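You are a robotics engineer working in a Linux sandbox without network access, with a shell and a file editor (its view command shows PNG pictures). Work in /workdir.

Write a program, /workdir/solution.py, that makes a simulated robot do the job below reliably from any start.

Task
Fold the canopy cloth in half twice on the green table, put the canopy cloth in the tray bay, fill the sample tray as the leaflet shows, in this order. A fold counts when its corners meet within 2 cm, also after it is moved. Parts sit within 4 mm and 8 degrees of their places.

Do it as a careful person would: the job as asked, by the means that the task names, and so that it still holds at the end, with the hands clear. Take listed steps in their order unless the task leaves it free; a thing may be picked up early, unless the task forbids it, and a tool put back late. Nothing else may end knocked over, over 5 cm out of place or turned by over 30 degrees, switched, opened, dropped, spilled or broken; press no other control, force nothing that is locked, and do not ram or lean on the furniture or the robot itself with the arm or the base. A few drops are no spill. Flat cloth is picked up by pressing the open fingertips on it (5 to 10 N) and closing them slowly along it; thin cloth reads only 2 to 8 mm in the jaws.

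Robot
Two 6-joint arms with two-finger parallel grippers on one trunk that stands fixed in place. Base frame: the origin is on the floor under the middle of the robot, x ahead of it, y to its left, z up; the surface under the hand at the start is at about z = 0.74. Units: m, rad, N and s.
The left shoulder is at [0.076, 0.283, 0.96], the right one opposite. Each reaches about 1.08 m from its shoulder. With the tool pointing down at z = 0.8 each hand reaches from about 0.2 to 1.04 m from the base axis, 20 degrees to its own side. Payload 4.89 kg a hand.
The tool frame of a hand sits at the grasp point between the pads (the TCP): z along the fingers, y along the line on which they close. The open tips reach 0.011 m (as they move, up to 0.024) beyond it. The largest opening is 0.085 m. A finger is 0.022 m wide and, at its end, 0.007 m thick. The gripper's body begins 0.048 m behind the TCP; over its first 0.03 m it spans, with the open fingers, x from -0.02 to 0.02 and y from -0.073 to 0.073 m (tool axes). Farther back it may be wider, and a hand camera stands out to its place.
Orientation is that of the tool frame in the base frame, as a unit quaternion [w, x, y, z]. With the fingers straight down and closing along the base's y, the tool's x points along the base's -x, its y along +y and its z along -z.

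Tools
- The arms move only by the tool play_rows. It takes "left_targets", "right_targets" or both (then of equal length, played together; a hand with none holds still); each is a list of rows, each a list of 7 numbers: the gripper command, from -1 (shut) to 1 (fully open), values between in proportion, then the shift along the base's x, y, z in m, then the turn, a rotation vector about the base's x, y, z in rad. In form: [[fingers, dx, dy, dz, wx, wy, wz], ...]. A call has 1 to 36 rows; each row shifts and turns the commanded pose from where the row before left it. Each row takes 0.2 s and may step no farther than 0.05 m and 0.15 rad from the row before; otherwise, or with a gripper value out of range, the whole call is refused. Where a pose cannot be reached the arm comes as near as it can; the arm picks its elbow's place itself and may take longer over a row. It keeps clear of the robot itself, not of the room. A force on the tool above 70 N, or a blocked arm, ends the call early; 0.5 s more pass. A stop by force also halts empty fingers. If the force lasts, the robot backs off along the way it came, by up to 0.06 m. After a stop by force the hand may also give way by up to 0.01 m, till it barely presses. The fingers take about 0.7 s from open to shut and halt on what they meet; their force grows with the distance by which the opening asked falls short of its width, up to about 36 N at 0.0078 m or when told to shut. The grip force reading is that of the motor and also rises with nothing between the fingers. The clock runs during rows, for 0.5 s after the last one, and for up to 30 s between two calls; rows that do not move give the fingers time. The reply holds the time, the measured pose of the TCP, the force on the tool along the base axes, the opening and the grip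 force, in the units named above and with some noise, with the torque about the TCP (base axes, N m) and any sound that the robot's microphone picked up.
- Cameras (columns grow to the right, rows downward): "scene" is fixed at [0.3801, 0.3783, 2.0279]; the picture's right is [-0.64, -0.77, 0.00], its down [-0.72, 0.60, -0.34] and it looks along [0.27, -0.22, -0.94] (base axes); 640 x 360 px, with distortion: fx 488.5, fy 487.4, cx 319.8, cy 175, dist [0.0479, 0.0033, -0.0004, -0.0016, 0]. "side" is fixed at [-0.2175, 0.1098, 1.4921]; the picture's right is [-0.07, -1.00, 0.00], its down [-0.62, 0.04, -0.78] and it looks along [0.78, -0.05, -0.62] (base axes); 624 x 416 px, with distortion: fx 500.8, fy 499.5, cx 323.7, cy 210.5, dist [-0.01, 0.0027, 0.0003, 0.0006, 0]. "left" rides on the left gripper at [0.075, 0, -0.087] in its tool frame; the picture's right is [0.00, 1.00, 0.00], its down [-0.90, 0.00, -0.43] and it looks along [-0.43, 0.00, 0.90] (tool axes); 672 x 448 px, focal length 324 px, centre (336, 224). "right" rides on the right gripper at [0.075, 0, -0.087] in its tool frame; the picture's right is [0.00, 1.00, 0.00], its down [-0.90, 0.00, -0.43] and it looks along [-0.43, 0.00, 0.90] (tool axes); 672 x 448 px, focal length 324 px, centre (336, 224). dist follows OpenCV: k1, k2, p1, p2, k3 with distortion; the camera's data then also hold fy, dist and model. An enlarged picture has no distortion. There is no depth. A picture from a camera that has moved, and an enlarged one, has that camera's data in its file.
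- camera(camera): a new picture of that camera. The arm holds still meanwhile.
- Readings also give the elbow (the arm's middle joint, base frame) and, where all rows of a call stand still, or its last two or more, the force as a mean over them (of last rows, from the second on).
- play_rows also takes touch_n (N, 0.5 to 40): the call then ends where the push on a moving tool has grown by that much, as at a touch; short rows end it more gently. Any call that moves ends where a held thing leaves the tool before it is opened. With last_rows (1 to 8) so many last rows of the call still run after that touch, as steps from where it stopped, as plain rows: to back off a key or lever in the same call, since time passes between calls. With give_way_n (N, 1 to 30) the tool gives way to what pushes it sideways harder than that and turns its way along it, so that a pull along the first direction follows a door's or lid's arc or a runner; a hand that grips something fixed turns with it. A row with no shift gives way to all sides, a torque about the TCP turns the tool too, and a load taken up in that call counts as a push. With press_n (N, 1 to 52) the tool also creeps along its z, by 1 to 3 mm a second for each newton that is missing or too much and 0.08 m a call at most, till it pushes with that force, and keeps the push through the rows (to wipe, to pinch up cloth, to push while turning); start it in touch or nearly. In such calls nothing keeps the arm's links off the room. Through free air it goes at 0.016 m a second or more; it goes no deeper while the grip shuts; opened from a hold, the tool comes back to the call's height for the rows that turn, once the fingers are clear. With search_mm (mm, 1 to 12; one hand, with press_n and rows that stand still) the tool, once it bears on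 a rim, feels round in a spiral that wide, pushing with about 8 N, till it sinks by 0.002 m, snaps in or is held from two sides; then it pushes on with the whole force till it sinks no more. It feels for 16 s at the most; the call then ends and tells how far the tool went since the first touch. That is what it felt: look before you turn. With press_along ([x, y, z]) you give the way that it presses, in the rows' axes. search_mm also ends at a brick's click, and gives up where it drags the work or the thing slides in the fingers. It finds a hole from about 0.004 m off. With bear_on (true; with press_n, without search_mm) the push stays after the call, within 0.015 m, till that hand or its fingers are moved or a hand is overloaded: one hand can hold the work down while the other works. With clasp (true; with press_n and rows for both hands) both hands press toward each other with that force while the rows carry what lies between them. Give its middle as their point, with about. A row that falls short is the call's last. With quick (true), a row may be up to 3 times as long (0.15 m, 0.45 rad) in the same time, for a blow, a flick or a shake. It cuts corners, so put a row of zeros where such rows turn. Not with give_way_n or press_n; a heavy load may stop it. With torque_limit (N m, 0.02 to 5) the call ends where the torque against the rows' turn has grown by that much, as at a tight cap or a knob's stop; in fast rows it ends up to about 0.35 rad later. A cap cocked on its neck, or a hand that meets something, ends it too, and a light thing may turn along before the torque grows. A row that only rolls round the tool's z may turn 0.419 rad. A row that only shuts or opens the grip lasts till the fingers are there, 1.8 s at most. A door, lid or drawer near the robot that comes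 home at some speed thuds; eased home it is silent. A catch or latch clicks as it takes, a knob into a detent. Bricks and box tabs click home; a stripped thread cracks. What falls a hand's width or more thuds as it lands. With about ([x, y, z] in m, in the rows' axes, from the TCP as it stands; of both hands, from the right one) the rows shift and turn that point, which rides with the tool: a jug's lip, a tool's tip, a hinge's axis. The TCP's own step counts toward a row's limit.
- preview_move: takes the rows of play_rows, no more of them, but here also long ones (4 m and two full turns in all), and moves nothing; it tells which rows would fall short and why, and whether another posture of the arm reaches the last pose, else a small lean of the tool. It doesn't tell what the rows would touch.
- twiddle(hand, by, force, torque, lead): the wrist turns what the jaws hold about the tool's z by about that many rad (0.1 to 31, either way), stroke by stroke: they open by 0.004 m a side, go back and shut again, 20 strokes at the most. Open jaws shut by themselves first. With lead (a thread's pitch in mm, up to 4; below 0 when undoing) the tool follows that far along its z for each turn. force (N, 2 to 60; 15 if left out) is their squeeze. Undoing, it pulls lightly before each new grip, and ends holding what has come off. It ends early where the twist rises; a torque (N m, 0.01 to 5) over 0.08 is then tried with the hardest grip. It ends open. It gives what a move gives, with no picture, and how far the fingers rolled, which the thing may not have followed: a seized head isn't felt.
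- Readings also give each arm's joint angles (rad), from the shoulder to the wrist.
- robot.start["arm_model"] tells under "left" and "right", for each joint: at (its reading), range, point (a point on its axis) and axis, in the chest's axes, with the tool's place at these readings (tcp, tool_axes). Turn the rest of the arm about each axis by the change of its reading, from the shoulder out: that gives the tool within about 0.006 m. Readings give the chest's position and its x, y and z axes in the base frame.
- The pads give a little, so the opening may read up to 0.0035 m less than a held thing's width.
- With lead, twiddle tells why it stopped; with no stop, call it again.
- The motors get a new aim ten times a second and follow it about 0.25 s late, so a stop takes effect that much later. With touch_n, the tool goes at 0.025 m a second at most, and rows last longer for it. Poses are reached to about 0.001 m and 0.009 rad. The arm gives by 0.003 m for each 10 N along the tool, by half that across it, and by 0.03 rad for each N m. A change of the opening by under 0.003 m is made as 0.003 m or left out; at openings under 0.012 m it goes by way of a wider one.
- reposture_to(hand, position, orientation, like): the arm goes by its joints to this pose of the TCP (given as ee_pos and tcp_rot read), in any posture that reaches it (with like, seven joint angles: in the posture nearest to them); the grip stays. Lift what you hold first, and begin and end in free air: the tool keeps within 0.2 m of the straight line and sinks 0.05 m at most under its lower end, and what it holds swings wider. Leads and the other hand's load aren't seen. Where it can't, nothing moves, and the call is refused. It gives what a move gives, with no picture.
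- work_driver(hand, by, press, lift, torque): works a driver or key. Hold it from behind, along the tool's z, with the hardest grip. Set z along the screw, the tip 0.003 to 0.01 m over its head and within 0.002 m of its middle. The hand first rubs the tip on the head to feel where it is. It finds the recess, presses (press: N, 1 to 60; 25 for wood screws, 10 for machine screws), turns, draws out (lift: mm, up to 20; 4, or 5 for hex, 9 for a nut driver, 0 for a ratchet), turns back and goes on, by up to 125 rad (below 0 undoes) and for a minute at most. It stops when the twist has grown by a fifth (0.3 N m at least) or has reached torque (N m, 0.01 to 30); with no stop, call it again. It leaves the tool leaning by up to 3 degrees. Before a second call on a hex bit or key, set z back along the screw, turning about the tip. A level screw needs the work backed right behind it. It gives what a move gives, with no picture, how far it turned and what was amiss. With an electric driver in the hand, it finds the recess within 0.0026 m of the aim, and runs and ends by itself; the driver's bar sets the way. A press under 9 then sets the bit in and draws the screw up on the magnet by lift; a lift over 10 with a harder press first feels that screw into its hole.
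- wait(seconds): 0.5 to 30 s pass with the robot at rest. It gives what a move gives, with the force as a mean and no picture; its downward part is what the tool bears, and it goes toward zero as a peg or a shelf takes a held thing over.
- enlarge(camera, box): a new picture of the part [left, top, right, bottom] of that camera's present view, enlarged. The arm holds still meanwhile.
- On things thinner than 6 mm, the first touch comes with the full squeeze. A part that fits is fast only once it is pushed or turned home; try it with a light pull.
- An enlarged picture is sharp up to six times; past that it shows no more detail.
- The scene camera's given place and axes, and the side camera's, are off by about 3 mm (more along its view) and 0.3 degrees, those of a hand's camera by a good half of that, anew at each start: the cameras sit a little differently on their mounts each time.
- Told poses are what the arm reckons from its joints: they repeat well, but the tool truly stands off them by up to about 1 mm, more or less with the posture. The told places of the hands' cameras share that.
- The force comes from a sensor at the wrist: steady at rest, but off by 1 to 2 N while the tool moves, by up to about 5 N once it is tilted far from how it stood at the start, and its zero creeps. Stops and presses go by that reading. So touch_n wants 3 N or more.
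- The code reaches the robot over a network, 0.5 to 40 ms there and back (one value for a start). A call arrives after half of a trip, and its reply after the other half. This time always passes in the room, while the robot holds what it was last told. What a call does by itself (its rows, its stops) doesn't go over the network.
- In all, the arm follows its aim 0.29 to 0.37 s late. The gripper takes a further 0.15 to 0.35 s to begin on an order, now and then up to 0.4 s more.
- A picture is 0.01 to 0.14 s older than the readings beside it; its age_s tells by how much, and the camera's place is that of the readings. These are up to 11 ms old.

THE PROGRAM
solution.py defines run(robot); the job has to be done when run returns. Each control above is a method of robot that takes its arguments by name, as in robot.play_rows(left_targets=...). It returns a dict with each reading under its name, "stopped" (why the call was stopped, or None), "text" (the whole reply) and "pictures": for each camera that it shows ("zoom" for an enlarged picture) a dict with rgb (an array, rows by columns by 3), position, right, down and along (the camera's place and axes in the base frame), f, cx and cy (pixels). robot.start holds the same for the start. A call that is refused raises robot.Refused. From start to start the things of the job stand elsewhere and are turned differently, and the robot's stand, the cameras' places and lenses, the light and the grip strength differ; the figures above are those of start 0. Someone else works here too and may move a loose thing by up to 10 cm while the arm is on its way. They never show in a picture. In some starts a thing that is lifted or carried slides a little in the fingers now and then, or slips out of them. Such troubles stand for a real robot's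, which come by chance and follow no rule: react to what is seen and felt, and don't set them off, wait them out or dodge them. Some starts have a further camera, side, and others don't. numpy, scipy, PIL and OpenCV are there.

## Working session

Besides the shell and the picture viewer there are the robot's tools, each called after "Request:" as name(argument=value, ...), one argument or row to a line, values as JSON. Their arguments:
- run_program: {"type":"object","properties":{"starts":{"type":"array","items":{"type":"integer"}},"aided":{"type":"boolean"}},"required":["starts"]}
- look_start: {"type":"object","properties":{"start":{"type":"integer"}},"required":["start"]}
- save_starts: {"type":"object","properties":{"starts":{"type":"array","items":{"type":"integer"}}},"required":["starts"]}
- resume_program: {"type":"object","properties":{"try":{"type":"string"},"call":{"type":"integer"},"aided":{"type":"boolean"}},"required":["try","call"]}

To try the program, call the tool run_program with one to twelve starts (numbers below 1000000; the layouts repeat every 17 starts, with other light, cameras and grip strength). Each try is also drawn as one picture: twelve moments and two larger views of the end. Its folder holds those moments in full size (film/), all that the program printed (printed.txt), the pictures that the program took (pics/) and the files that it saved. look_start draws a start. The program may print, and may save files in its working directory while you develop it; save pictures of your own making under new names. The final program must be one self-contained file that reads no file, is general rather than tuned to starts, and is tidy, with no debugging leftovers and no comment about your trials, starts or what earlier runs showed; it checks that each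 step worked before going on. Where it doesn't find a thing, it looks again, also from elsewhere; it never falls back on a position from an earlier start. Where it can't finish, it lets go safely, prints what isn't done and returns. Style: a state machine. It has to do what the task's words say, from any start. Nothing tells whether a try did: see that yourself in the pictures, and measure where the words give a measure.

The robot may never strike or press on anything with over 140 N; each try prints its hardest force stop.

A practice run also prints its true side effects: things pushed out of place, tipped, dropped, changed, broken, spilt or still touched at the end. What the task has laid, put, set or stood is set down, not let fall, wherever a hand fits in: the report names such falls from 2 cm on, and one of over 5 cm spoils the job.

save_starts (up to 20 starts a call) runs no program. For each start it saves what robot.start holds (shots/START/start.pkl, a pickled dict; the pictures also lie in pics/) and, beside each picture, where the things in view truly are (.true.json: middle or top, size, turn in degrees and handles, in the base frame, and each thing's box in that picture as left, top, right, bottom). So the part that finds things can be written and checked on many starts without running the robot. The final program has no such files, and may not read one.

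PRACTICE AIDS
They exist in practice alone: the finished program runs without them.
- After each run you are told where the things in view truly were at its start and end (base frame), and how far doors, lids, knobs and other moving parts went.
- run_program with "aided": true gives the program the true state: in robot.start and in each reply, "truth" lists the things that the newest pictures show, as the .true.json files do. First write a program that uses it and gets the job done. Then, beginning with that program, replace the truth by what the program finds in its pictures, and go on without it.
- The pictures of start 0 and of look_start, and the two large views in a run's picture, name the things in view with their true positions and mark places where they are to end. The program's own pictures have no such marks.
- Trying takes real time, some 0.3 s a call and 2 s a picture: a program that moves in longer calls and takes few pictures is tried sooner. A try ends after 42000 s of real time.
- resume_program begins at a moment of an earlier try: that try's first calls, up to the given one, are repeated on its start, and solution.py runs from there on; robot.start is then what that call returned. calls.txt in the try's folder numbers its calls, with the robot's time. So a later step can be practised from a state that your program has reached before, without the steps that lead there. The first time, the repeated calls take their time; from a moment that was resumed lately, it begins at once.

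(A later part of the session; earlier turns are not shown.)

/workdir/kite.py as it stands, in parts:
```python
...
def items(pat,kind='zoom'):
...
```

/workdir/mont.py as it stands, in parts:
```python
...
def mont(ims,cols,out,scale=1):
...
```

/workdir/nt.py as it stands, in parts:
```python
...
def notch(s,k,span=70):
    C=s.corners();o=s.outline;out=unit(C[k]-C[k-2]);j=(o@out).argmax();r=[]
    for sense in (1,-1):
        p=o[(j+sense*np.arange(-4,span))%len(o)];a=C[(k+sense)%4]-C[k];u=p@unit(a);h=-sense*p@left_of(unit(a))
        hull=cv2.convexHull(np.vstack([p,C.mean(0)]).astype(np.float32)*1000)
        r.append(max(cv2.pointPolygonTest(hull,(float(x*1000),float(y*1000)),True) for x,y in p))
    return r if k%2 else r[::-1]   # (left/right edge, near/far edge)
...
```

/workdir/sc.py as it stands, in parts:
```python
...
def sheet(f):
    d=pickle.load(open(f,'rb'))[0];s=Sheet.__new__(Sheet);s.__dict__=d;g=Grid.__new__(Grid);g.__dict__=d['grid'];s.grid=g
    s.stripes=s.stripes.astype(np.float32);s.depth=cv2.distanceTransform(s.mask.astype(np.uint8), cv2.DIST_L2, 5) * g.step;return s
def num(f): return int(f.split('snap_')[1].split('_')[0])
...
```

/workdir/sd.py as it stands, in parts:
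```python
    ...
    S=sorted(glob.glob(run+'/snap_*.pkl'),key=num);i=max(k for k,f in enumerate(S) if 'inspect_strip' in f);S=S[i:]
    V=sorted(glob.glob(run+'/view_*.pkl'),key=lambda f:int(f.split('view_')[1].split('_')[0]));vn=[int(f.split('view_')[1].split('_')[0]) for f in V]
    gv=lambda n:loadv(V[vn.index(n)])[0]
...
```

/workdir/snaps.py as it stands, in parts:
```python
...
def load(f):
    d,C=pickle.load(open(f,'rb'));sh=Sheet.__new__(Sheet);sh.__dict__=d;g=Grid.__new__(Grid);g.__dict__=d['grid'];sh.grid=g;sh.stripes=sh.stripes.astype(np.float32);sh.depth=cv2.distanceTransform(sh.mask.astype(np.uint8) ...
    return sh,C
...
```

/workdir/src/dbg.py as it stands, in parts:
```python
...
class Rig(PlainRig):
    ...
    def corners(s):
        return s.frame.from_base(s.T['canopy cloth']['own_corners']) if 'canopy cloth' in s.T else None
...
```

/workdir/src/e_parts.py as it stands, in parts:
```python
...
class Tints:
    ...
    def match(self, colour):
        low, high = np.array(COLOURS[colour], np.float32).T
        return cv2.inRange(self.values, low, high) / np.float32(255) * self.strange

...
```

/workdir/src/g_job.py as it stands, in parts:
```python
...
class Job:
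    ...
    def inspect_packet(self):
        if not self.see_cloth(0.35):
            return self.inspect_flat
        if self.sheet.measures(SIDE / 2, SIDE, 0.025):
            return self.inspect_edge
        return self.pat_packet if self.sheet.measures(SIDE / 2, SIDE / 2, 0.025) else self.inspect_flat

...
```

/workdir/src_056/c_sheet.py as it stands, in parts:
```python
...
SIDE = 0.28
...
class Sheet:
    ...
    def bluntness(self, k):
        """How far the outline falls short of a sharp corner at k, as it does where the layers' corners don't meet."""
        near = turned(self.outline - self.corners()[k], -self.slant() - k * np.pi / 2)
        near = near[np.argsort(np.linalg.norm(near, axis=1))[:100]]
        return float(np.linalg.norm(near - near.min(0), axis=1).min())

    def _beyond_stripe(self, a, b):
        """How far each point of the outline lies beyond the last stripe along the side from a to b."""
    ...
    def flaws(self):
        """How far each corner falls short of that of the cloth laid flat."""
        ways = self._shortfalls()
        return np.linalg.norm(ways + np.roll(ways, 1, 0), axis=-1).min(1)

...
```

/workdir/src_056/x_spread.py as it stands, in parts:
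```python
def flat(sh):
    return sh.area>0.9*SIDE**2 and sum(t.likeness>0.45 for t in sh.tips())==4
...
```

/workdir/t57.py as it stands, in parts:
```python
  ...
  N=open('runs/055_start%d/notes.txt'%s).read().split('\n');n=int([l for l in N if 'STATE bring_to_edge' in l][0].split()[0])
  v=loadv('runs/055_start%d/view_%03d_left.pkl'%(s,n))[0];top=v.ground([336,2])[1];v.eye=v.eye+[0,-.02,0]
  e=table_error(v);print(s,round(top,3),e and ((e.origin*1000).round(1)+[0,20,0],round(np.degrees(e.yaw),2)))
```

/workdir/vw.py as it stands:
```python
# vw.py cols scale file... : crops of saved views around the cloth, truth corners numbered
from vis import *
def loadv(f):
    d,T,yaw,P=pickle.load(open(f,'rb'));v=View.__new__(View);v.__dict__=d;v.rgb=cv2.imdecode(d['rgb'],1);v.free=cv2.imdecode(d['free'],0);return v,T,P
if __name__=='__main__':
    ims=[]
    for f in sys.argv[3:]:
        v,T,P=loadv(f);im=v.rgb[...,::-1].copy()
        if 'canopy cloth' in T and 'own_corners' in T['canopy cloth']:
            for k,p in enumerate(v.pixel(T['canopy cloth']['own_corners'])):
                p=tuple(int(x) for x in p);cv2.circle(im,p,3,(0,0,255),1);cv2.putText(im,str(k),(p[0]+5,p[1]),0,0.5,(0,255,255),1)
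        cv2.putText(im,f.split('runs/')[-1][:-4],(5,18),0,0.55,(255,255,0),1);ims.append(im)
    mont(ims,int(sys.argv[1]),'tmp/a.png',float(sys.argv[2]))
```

View /workdir/tmp/a.png

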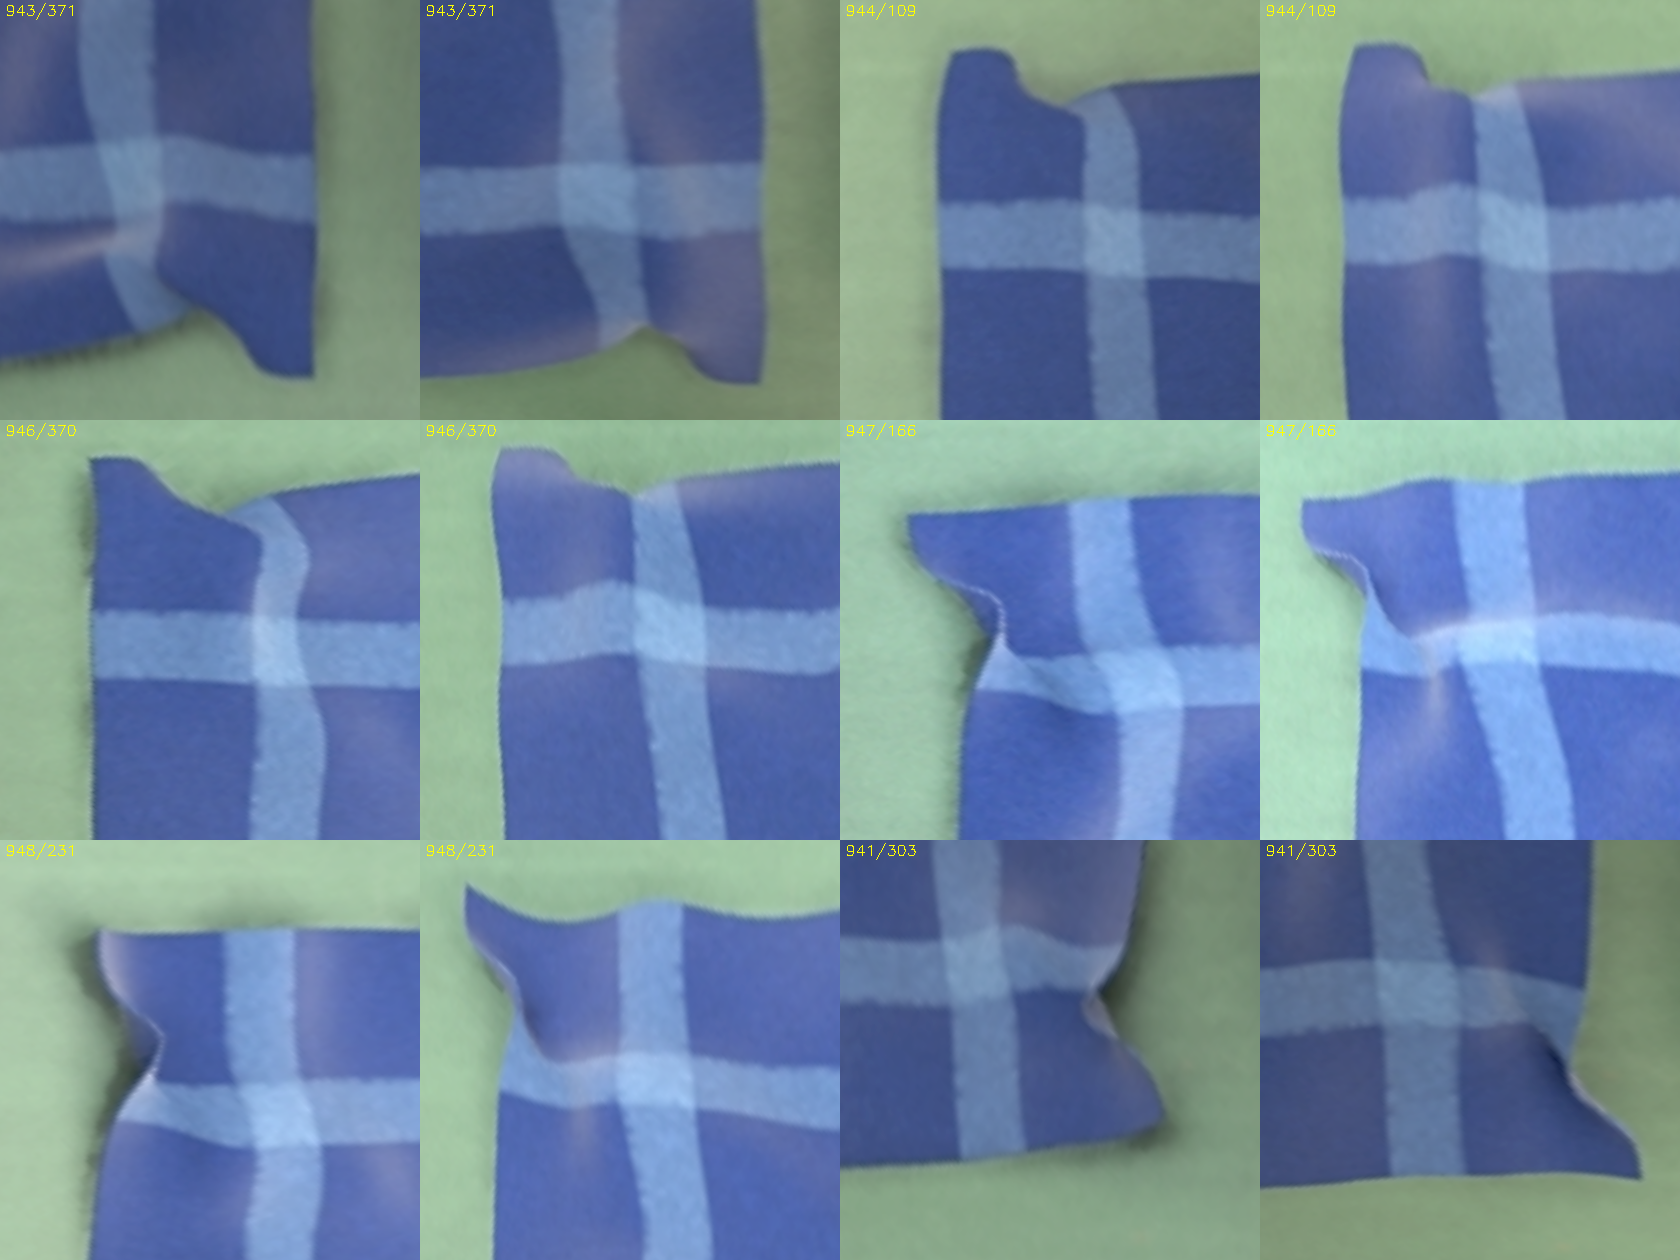

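```bash
cd /workdir; cat > nt2.py <<'E'
from nt import *
import collections
def wide(s):
    C=s.corners();ends=list(zip(C,np.roll(C,-1,0)));m=[np.percentile(np.sort(s._beyond_stripe(a,b))[-250:],75) for a,b in ends]
    return int(np.argmax([m[k]+m[k-1] for k in range(4)]))
R={}
for pat in sys.argv[1:]:
  for run in sorted(glob.glob('runs/'+pat)):
    S=sorted(glob.glob(run+'/snap_*.pkl'),key=num);t=open(run+'/printed.txt').readline().split('survey')[0].split()
    ops=[t[i-1] for i,w in enumerate(t) if re.match(r'[01]\.\d\d/',w)];rows=[]
    for f in S:
        s=sheet(f)
        if s.found and s.area>.84*SIDE**2:
            k=wide(s);rows.append((num(f),k,[notch(s,j) for j in range(4)],s.flaws()*1000,[s.bluntness(j)*1000 for j in range(4)]))
    if len(ops)!=len(rows): print(run,len(ops),len(rows));continue
    R[run]=[(o,)+r for o,r in zip(ops,rows)]
pickle.dump(R,open('tmp/flat.pkl','wb'))
E
time python nt2.py '052*' '055*' '056*' '059*'; cat > nt3.py <<'E'
import pickle,numpy as np,re
R=pickle.load(open('tmp/flat.pkl','rb'))
for run,rows in R.items():
    out=[];last=None
    for o,n,k,N,F,B in rows:
        v=int(round(max(N[k])))
        if o[0]=='P': out.append('| k%d:%d(f%d)'%(k,v,F[k]))
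        elif last is not None and abs(v-last)>=3: out.append('%s%s>%d(f%d)'%(o[0],'' if o[-1]==str(k) else '~',v,F[k]))
        else: continue
        last=v
    print(run[-3:],' '.join(out))
E
python nt3.py
```

```text
runs/052_start818 0 4
816 | k0:4(f12) | k3:5(f7) | k1:6(f10) | k2:9(f11)
817 | k2:2(f15) | k1:2(f1)
819 | k2:1(f6) | k1:1(f1) | k2:1(f14)
820 | k3:2(f5)
821 | k1:8(f8) | k0:9(f10)
822 | k3:7(f16) c~>4(f19) e>8(f7) | k0:6(f9) e~>9(f7)
823 | k3:6(f10) | k0:5(f11) b>9(f8)
824 | k3:10(f8) b>6(f7) | k1:2(f1) | k2:8(f10) e~>4(f21) e>10(f10) | k0:10(f13)
825 | k0:4(f11) | k3:8(f10)
830 | k3:1(f4)
831 | k2:9(f11) | k1:10(f9) | k1:10(f9) | k0:9(f8)
918 | k3:5(f16) o>8(f8) | k0:4(f15) r>7(f9) S~>3(f15) | k3:6(f11) b>3(f10)
919 | k3:3(f7) | k3:2(f5)
920 | k1:2(f4) | k2:1(f3)
921 | k2:2(f4) | k1:1(f2)
922 | k1:2(f1)
923 | k1:5(f11) r>8(f13) b>5(f20) | k2:4(f20) S~>8(f4)
924 | k1:5(f13) | k2:6(f10) o>9(f7)
925 | k3:9(f12) | k2:5(f20) e>8(f14) | k1:10(f8) | k2:8(f20) r>5(f8)
926 | k1:3(f19) | k2:6(f36) e~>3(f26) e>8(f6) | k1:8(f7) | k1:10(f6)
927 | k3:9(f11) | k0:9(f9)
928 | k3:2(f13) | k0:5(f11) b>9(f6)
929 | k3:5(f10) | k2:9(f17)
930 | k0:7(f13) | k0:10(f7)
931 | k0:1(f3) | k0:5(f12) | k3:3(f15) e>8(f10) | k2:4(f10) e>8(f8) | k1:8(f8)
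932 | k0:1(f5) | k3:4(f5) | k0:1(f3)
933 | k1:8(f6)
934 | k0:4(f14) e>8(f7) | k3:3(f11) | k0:5(f12) b>9(f9)
935 | k2:10(f15) | k1:9(f6) | k0:10(f7)
936 | k2:2(f4)
937 | k3:2(f12) | k2:1(f2) | k1:2(f3) | k2:3(f4)
938 | k0:2(f2) | k2:2(f16) | k1:1(f2) | k3:2(f66) | k0:2(f4) | k3:1(f4) | k0:2(f4)
939 | k0:4(f8) e>1(f3) | k3:2(f2) | k3:7(f61) | k3:12(f11) e~>8(f8) e>2(f4) | k0:2(f2)
940 | k3:10(f8) | k0:9(f8)
941 | k3:4(f3) | k1:6(f11) o~>9(f7) | k2:7(f9)
942 | k2:7(f18) | k0:8(f13) | k1:17(f50) | k3:4(f6) | k1:3(f5) | k2:2(f16)
943 | k1:10(f10) | k3:6(f12) r>9(f13) b>6(f10) | k0:10(f9)
944 | k3:9(f10) | k0:8(f11) | k3:7(f5) | k3:7(f3) | k1:7(f14) | k2:9(f13)
945 | k2:2(f5) | k2:5(f21) | k1:6(f10) c~>3(f8) | k1:7(f9) r>4(f11) | k2:3(f13) | k1:7(f11) S~>10(f6)
946 | k2:2(f5) e>6(f10) r~>2(f4) r>5(f12) o>1(f11) | k0:4(f12) o>8(f6) | k3:10(f10) e>7(f6) | k3:6(f20) e~>3(f15) | k0:3(f13) b>6(f7)
947 | k3:11(f9) e>8(f7)
948 | k0:6(f10) o>3(f10) | k3:7(f7)
949 | k2:3(f2) | k2:1(f4)
950 | k2:9(f8) e>4(f12) b>9(f7)
951 | k2:11(f14) e>5(f9) | k1:10(f8) | k2:2(f35) r~>7(f13) | k1:10(f7) | k0:9(f11)
952 | k0:8(f10)
953 | k3:5(f4) | k0:2(f1) | k3:2(f3)
real	1m54.385s
user	3m19.438s
sys	0m2.059s
```

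```bash
cd /workdir; cp -r src src_059; grep -n -A42 "^class Edges" src/b_scene.py; cat ed.py; cat fake2.py | head -120
python - <<'E'
import glob,subprocess
fs=[]
for sn in (942,945,946,947):
    run='runs/059_start%d'%sn
    S=sorted(glob.glob(run+'/snap_*inspect_packet.pkl'));n=int(S[-1].split('snap_')[1].split('_')[0])
    V=sorted(int(f.split('view_')[1].split('_')[0]) for f in glob.glob(run+'/view_*.pkl'));fs.append(run+'/view_%03d_left.pkl'%V[V.index(n)-1])
subprocess.run(['python','vw.py','2','0.8']+fs)
E
```

```text
51:class Edges:
52-    """Points on the edges of a thing, in its own frame, with normals toward the brighter side."""
53-
54-    def __init__(self, points, normals):
55-        self.points, self.normals = np.array(points), np.array(normals)
56-
57-    @staticmethod
58-    def line(start, end, z, count):
59-        """A straight edge that is brighter on its left."""
60-        normal = at(left_of(unit(np.subtract(end, start))), 0)
61-        return Edges(np.linspace(at(start, z), at(end, z), count), [normal] * count)
62-
63-    @staticmethod
64-    def ring(centre, radius, z, count=24):
65-        normals = np.array([at(toward(angle), 0) for angle in np.arange(count) * 2 * np.pi / count])
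66-        return Edges(at(centre, z) + radius * normals, normals)
67-
68-    @staticmethod
69-    def joined(pieces):
70-        return Edges(np.vstack([e.points for e in pieces]), np.vstack([e.normals for e in pieces]))
71-
72-    def find(self, view, image, frame, reach, least):
73-        """The edges that the picture shows within reach of where the frame has them, with their pixels."""
74-        steps = np.linspace(-reach, reach, 41)
75-        probes = frame.to_base(self.points[:, None] + steps[:, None] * self.normals[:, None])
76-        pixel_step = np.median(np.linalg.norm(np.diff(view.pixel(probes), axis=1), axis=-1))
77-        blur = max(1.0, 1.0 / pixel_step)
78-        slope = ndimage.gaussian_filter1d(view.sample(probes, image), blur, axis=1, order=1, mode="nearest")
79-        if image.ndim == 3:
80-            slope = np.linalg.norm(slope, axis=-1)
81-        rows, peak = np.arange(len(slope)), slope[:, 1:-1].argmax(1) + 1
82-        before, top, after = (slope[rows, peak + k] for k in (-1, 0, 1))
83-        good = view.shows(probes).all(1) & (top * blur * 2.5 > least) & (top > np.maximum(before, after))
84-        shift = np.clip((after - before) / np.maximum(2 * (2 * top - before - after), 1e-9), -1, 1)
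85-        spots = self.points + (steps[peak] + shift * (steps[1] - steps[0]))[:, None] * self.normals
86-        return Edges(self.points[good], self.normals[good]), view.pixel(frame.to_base(spots[good]))
87-
88-    def misfit(self, view, pixels, frame):
89-        heights = frame.origin[2] + self.points[:, 2:]
90-        return ((frame.from_base(view.ground(pixels, heights)) - self.points) * self.normals).sum(1)
91-
92-
93-def align(frame, view, layers, reaches, tolerance, turning=True):
def sub(p,*pairs):
    p='/workdir/src/'+p;s=open(p).read()
    for a,b in zip(pairs[::2],pairs[1::2]):
        assert s.count(a)==1,(s.count(a),a)
        s=s.replace(a,b)
    open(p,'w').write(s)
# dry run with a rendered flat scene: python3 fake2.py START...
from fake import *
g={};exec(compile(open('/workdir/solution.py').read(),'solution.py','exec'),g)
FLAW=os.environ.get("FLAW");K1=os.environ.get("K1");os.chdir('/workdir/tmp')
for n in map(int,sys.argv[1:]):
    F=g['Frame'](*table(n));TF=g['Frame']([.225,-.118,0],0);box=[None]
    def render(d):
        v=g['View'](d,F);u=np.stack(np.meshgrid(np.arange(672),np.arange(448)),-1);ins=g['inside'];P=v.ground(u);im=np.zeros((448,672,3),np.uint8)+70
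        im[ins(P,(1.2,.68))]=(110,150,105);im[ins(P,(.42,.3),(.11,.26))]=220
        Q=TF.from_base(v.ground(u,.018));im[ins(Q,(.212,.37))]=(60,63,72);im[ins(Q,(.2,.182),(0,-.0875))]=130
        for c,r in g['SOCKETS']: im[np.linalg.norm(Q[...,:2]-c,axis=-1)<r]=50
        now=getattr(J,'now','')
        sc=J.scooper
        c,sz={'inspect_strip':((-.05,-.26),(.28,.14)),'inspect_edge':(sc.goal(),(.14,sc.depth)),'fold_again':(sc.goal(),(.14,sc.depth)),'stow':(sc.goal(),(.14,sc.depth)),'inspect_packet':((sc.x,-.26),(.14,.14)),'pat_packet':((sc.x,-.26),(.14,.14)),'inspect_bay':((.225,-.026),(.14,.14))}.get(now,((-.05,-.17),(.28,.28) if J.tries['spread']>1 else (.2,.26)))
        m=ins(P,sz,c)
        if now=='choose_fold' and K1 and v.eye[0]<-.05: m=ins(v.ground(u,.006),sz,c)
        if sz[0]==.28 and sz[1]==.28 and FLAW and not J.tries["turn over"] and now=='inspect_flat': m&=np.abs(P[...,:2]-c).sum(-1)<.255
        im[m]=(35,50,120);im[m&(np.abs((P[...,:2]-c+np.array(sz)/2-.022+.028)%.056-.028)<.006).any(-1)]=(70,115,175);return cv2.GaussianBlur(im,(0,0),.7)
    fk=Fake(n,render);fk.st['left_width']=fk.st['right_width']=.085
    old=fk.play_rows
    def pr(**k):
        r=old(**k)
        for h in ('left','right'):
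            fk.st[h+'_width']=r[h+'_width']=max(r[h+'_width'],.004)
            if h+'_targets' in k:
                J.rig.last=r;p=J.rig.pose(h)
                if J.rig.frame.yaw and not J.rig.reaches(h,p): print('   unreachable',J.now,h,p.p,np.array(J.rig.posture(h,p)[:3]))
        if J.rig.frame.yaw:
            a=J.rig.apart({h:J.rig.pose(h) for h in ('left','right')})
            if a<.03: print('   apart',J.now,round(a,3),J.rig.tip('left').round(2))
        return r
    fk.play_rows=pr
    J=g['DJob'](fk);J.rig.T={};print('start',n);J.run(stop=('survey',));print(round(fk.st['time']),'s',J.rig.n,'calls',{k:(b.centre-b.half).round(2).tolist() for k,b in J.rig.blocks.items() if k in('leaflet 0','tray')})Traceback (most recent call last):
  File "/workdir/vw.py", line 2, in <module>
    from vis import *
  File "/workdir/vis.py", line 1, in <module>
    from kite import *
  File "/workdir/kite.py", line 2, in <module>
    globals().update(load_src('a_base.py'))
                     ~~~~~~~~^^^^^^^^^^^^^
  File "/workdir/dev.py", line 6, in load_src
    for n in names: exec(compile(open('/workdir/src/'+n).read(),n,'exec'),g)
                    ~~~~^^^^^^^^^^^^^^^^^^^^^^^^^^^^^^^^^^^^^^^^^^^^^^^^^^^^
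  File "a_base.py", line 8, in <module>
  File "<frozen importlib._bootstrap>", line 1420, in _handle_fromlist
    return _importlib.import_module(f'scipy.{name}')
           ~~~~~~~~~~~~~~~~~~~~~~~~^^^^^^^^^^^^^^^^^
    return _bootstrap._gcd_import(name[level:], package, level)
           ~~~~~~~~~~~~~~~~~~~~~~^^^^^^^^^^^^^^^^^^^^^^^^^^^^^^
    from ._support_alternative_backends import *
    from scipy._lib._array_api import (
        is_cupy, is_jax, scipy_namespace_for, SCIPY_ARRAY_API
    )
    from scipy._lib.array_api_compat import (
    ...<11 lines>...
    )
    from numpy import *  # noqa: F403  # pyright: ignore[reportWildcardImportFromLibrary]
    ^^^^^^^^^^^^^^^^^^^
  File "<frozen importlib._bootstrap>", line 1418, in _handle_fromlist
  File "<frozen importlib._bootstrap>", line 1420, in _handle_fromlist
    import numpy.testing as testing
    from ._private import extbuild
    import pathlib
    from ._local import *
    import ntpath
  File "<frozen importlib._bootstrap>", line 1360, in _find_and_load
  File "<frozen importlib._bootstrap>", line 1331, in _find_and_load_unlocked
  File "<frozen importlib._bootstrap>", line 935, in _load_unlocked
  File "<frozen importlib._bootstrap>", line 1176, in exec_module
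  File "<frozen ntpath>", line 172, in <module>
  File "/workdir/nt.py", line 1, in <module>
    from sc import *
  File "/workdir/sc.py", line 4, in <module>
    globals().update(load_src('a_base.py','b_scene.py','c_sheet.py'))
                     ^^^^^^^^
NameError: name 'load_src' is not defined
```

View /workdir/tmp/a.png

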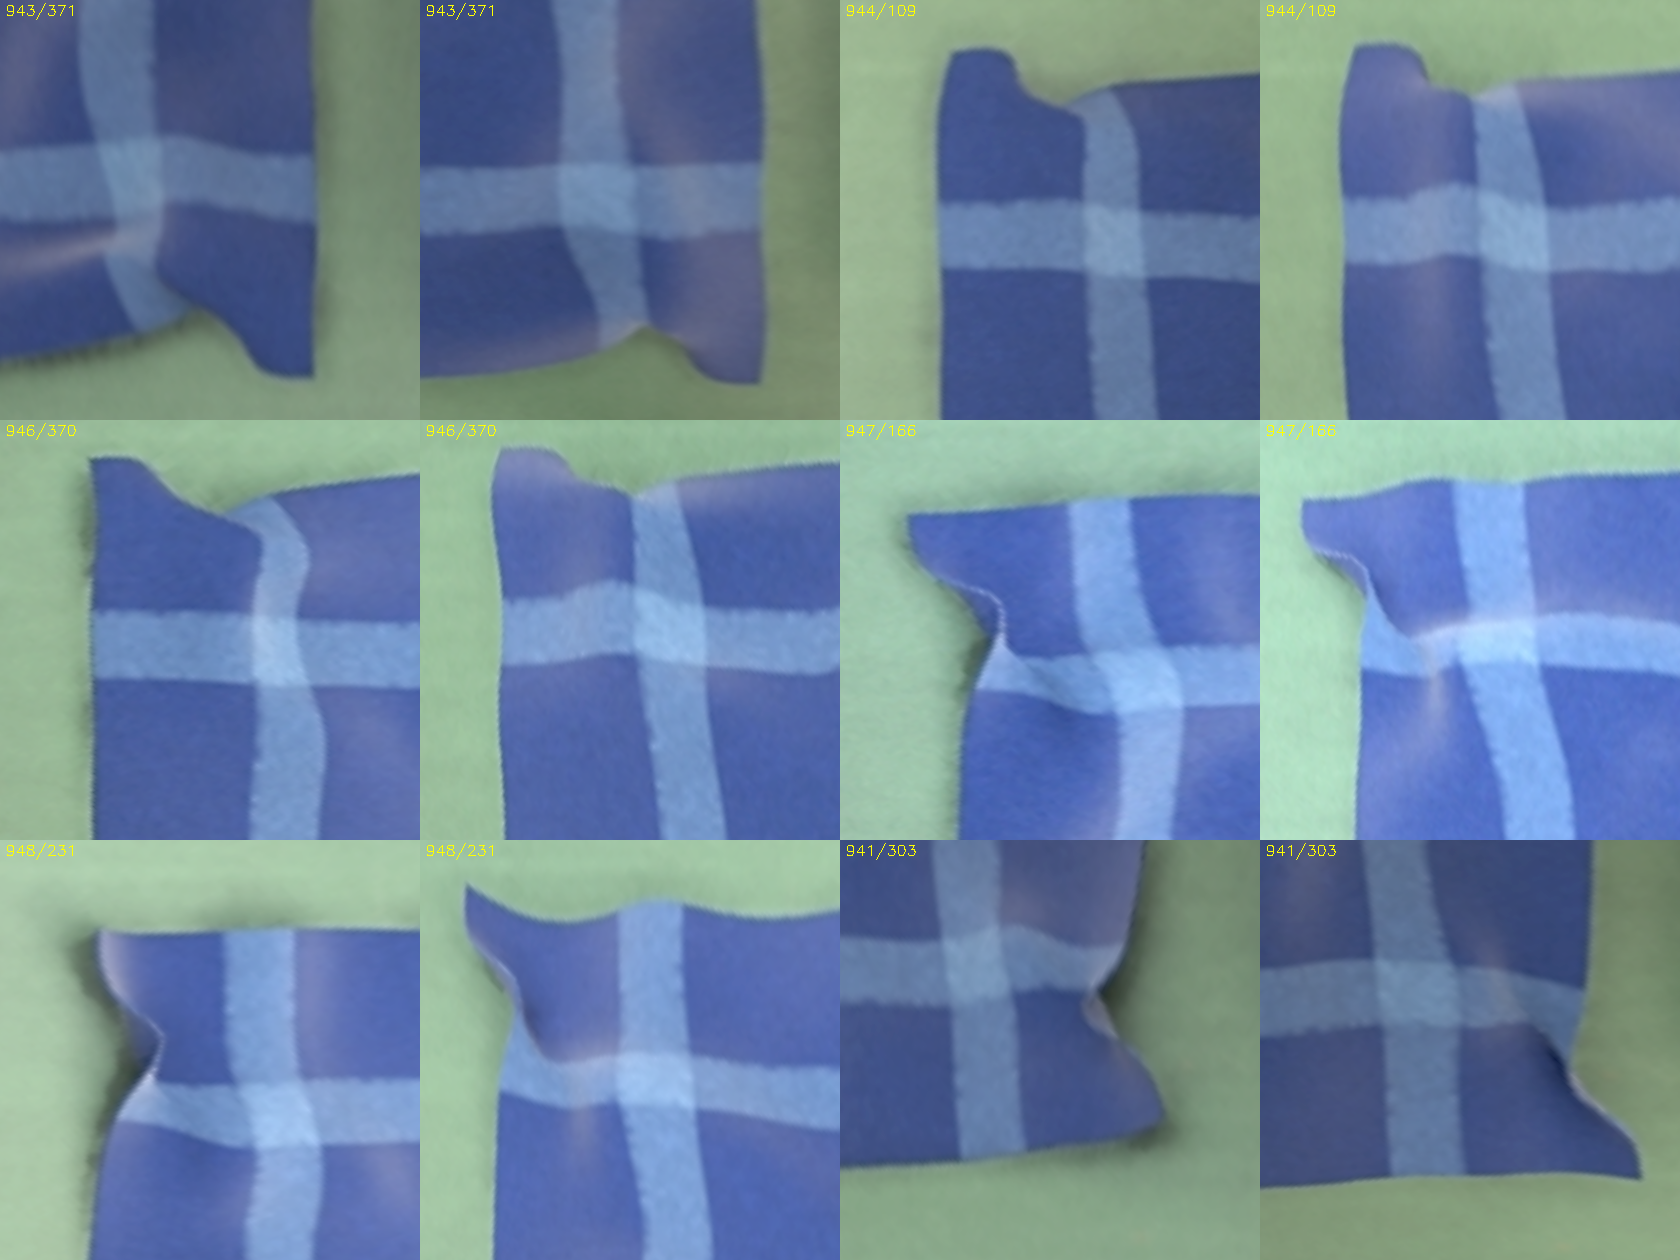

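```bash
cd /workdir; mv nt.py notches.py; sed -i 's/from nt import/from notches import/' nt2.py; rm -f __pycache__/nt.*
python - <<'E'
import glob,subprocess
fs=[]
for sn in (942,945,946,947):
    run='runs/059_start%d'%sn
    S=sorted(glob.glob(run+'/snap_*inspect_packet.pkl'));n=int(S[-1].split('snap_')[1].split('_')[0])
    V=sorted(int(f.split('view_')[1].split('_')[0]) for f in glob.glob(run+'/view_*.pkl'));fs.append(run+'/view_%03d_left.pkl'%V[V.index(n)-1])
subprocess.run(['python','vw.py','2','0.7']+fs)
E
cat runs/05[69]*/end.txt | cut -c1-60 | paste - - | head -20; sed -n 93,112p src/b_scene.py
```

```text
END [ 6. -8.  0.] [ -23. -198.    0.] -0.04	END [ 1. -7.  0.] [   7. -196.    0.] -0.02
END [-3. -6.  0.] [   7. -198.    0.] -0.01	END [ 1. -2.  0.] [  81. -188.    0.] -0.01
END [ 3. -5.  0.] [  83. -193.    0.] -0.01	END [ 8. -9.  0.] [  90. -195.    0.] -0.04
END [-1. -5.  0.] [  84. -196.    0.] -0.01	END [ 9. -2.  0.] [  91. -193.    0.] -0.05
END [ 1. -8.  0.] [  78. -193.    0.] -0.02	END [-3. -3.  0.] [  11. -196.    0.] 0.04
END [10. -4.  0.] [  17. -195.    0.] -0.04	END [ 1. -1.  0.] [  14. -191.    0.] -0.01
END [ 1. -7.  0.] [  90. -196.    0.] -0.01	END [ 1. -5.  0.] [  66. -198.    0.] -0.0
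END [ 1. -3.  0.] [  69. -197.    0.] 0.02	END [-5. -3.  0.] [  76. -190.    0.] 0.0
END [ 4. -3.  0.] [ -35. -192.    0.] -0.03	END [-6.  1.  0.] [  75. -193.    0.] 0.05
END [-0.  4.  0.] [  70. -184.    0.] -0.0	END [ 3. -2.  0.] [  81. -186.    0.] 0.01
END [ 4. -7.  0.] [  91. -196.    0.] -0.04	END [ 1. -5.  0.] [  91. -194.    0.] -0.0
END [ 2. -4.  0.] [  10. -190.    0.] 0.01	END [ 2. -5.  0.] [  69. -193.    0.] -0.01
END [-2. -6.  0.] [  63. -196.    0.] -0.03	END [ 6. -9.  0.] [ -30. -197.    0.] -0.03
END [-0.  6.  0.] [  10. -182.    0.] 0.02	END [ 1. -4.  0.] [  80. -192.    0.] 0.01
END [ 1. -3.  0.] [  83. -193.    0.] 0.01	END [ 1. -5.  0.] [  82. -195.    0.] -0.01
END [ 7. -5.  0.] [  88. -196.    0.] -0.05	END [-1. -3.  0.] [  86. -194.    0.] -0.03
END [1. 5. 0.] [  80. -188.    0.] -0.02	END [-4.  3.  0.] [  78. -188.    0.] 0.02
def align(frame, view, layers, reaches, tolerance, turning=True):
    """Fits the frame to edges; layers are (edges, image, least step). Gives it with the number that fit."""
    misfit, free = np.array([]), np.array([1, 1, turning])
    for reach in reaches:
        found = [edges.find(view, image, frame, reach, least) for edges, image, least in layers]
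        edges, pixels = Edges.joined([e for e, _ in found]), np.vstack([p for _, p in found])
        if len(pixels) < 10:
            return frame, 0
        fit = optimize.least_squares(
            lambda v: np.append(edges.misfit(view, pixels, frame.nudged(*v * free)), 0.02 * v * [1, 1, 0.1]),
            np.zeros(3), loss="cauchy", f_scale=max(tolerance / 2, reach / 8))
        frame, misfit = frame.nudged(*fit.x * free), fit.fun[:-3]
    return frame, int((np.abs(misfit) < tolerance).sum())


def find_table(views):
    """The frame at the middle of the table's top, y away from the robot, or None."""
    grid = Grid([-0.4, -1.2], [2.0, 1.2], 0.008)
    points = grid.points(TABLE_HEIGHT)
    evidence = sum(view.shows(points) * np.where(view.sample(points, greenness(view.rgb)) > 0.5, 1.0, -0.4)
```

View /workdir/tmp/a.png

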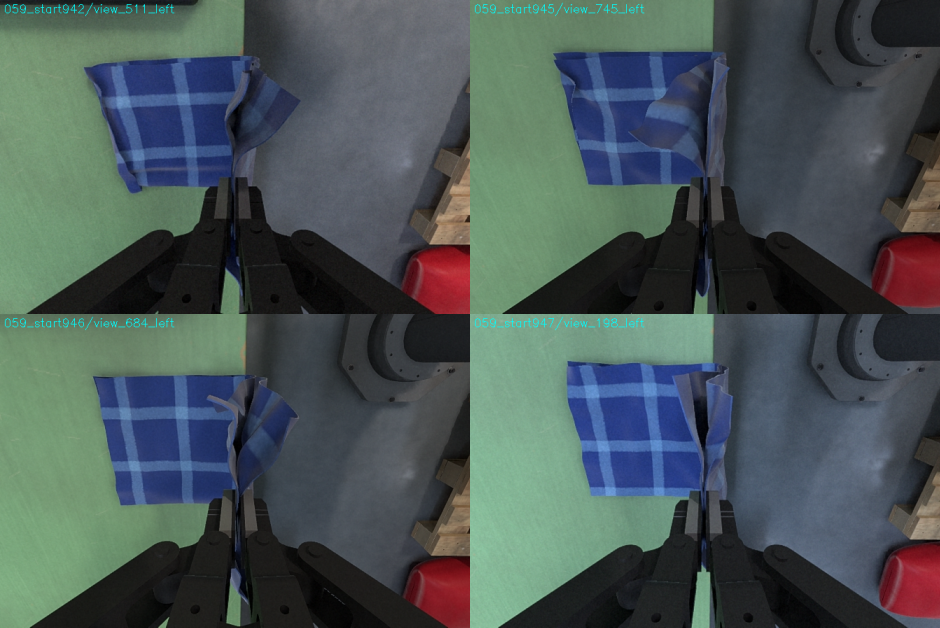

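```bash
cd /workdir; cat > mf.py <<'E'
# mid-fold views
from sc import *
ims=[]
for pat in sys.argv[1:]:
  for run in sorted(glob.glob('runs/'+pat)):
    V=sorted(int(f.split('view_')[1].split('_')[0]) for f in glob.glob(run+'/view_*.pkl'))
    for f in sorted(glob.glob(run+'/snap_*fold_again-inspect_packet.pkl'),key=num):
        for n in V[V.index(num(f))-6:V.index(num(f))]:
            g=glob.glob(run+'/view_%03d_left.pkl'%n)
            if not g: continue
            v,T,P=loadv(g[0])
            if P['left'][3]<.008 and P['left'][0][2]>.13:
                im=np.uint8(255*(v.rgb[55:275,215:440,::-1]/255)**.7).copy();cv2.putText(im,'%s/%d'%(run[-3:],n),(5,15),0,.5,(0,255,255),1);ims.append(im);break
mont(ims,10,'tmp/a.png',.8)
E
python mf.py '052*' '055*' '056*' '059*'
```

```text
(no output)
```

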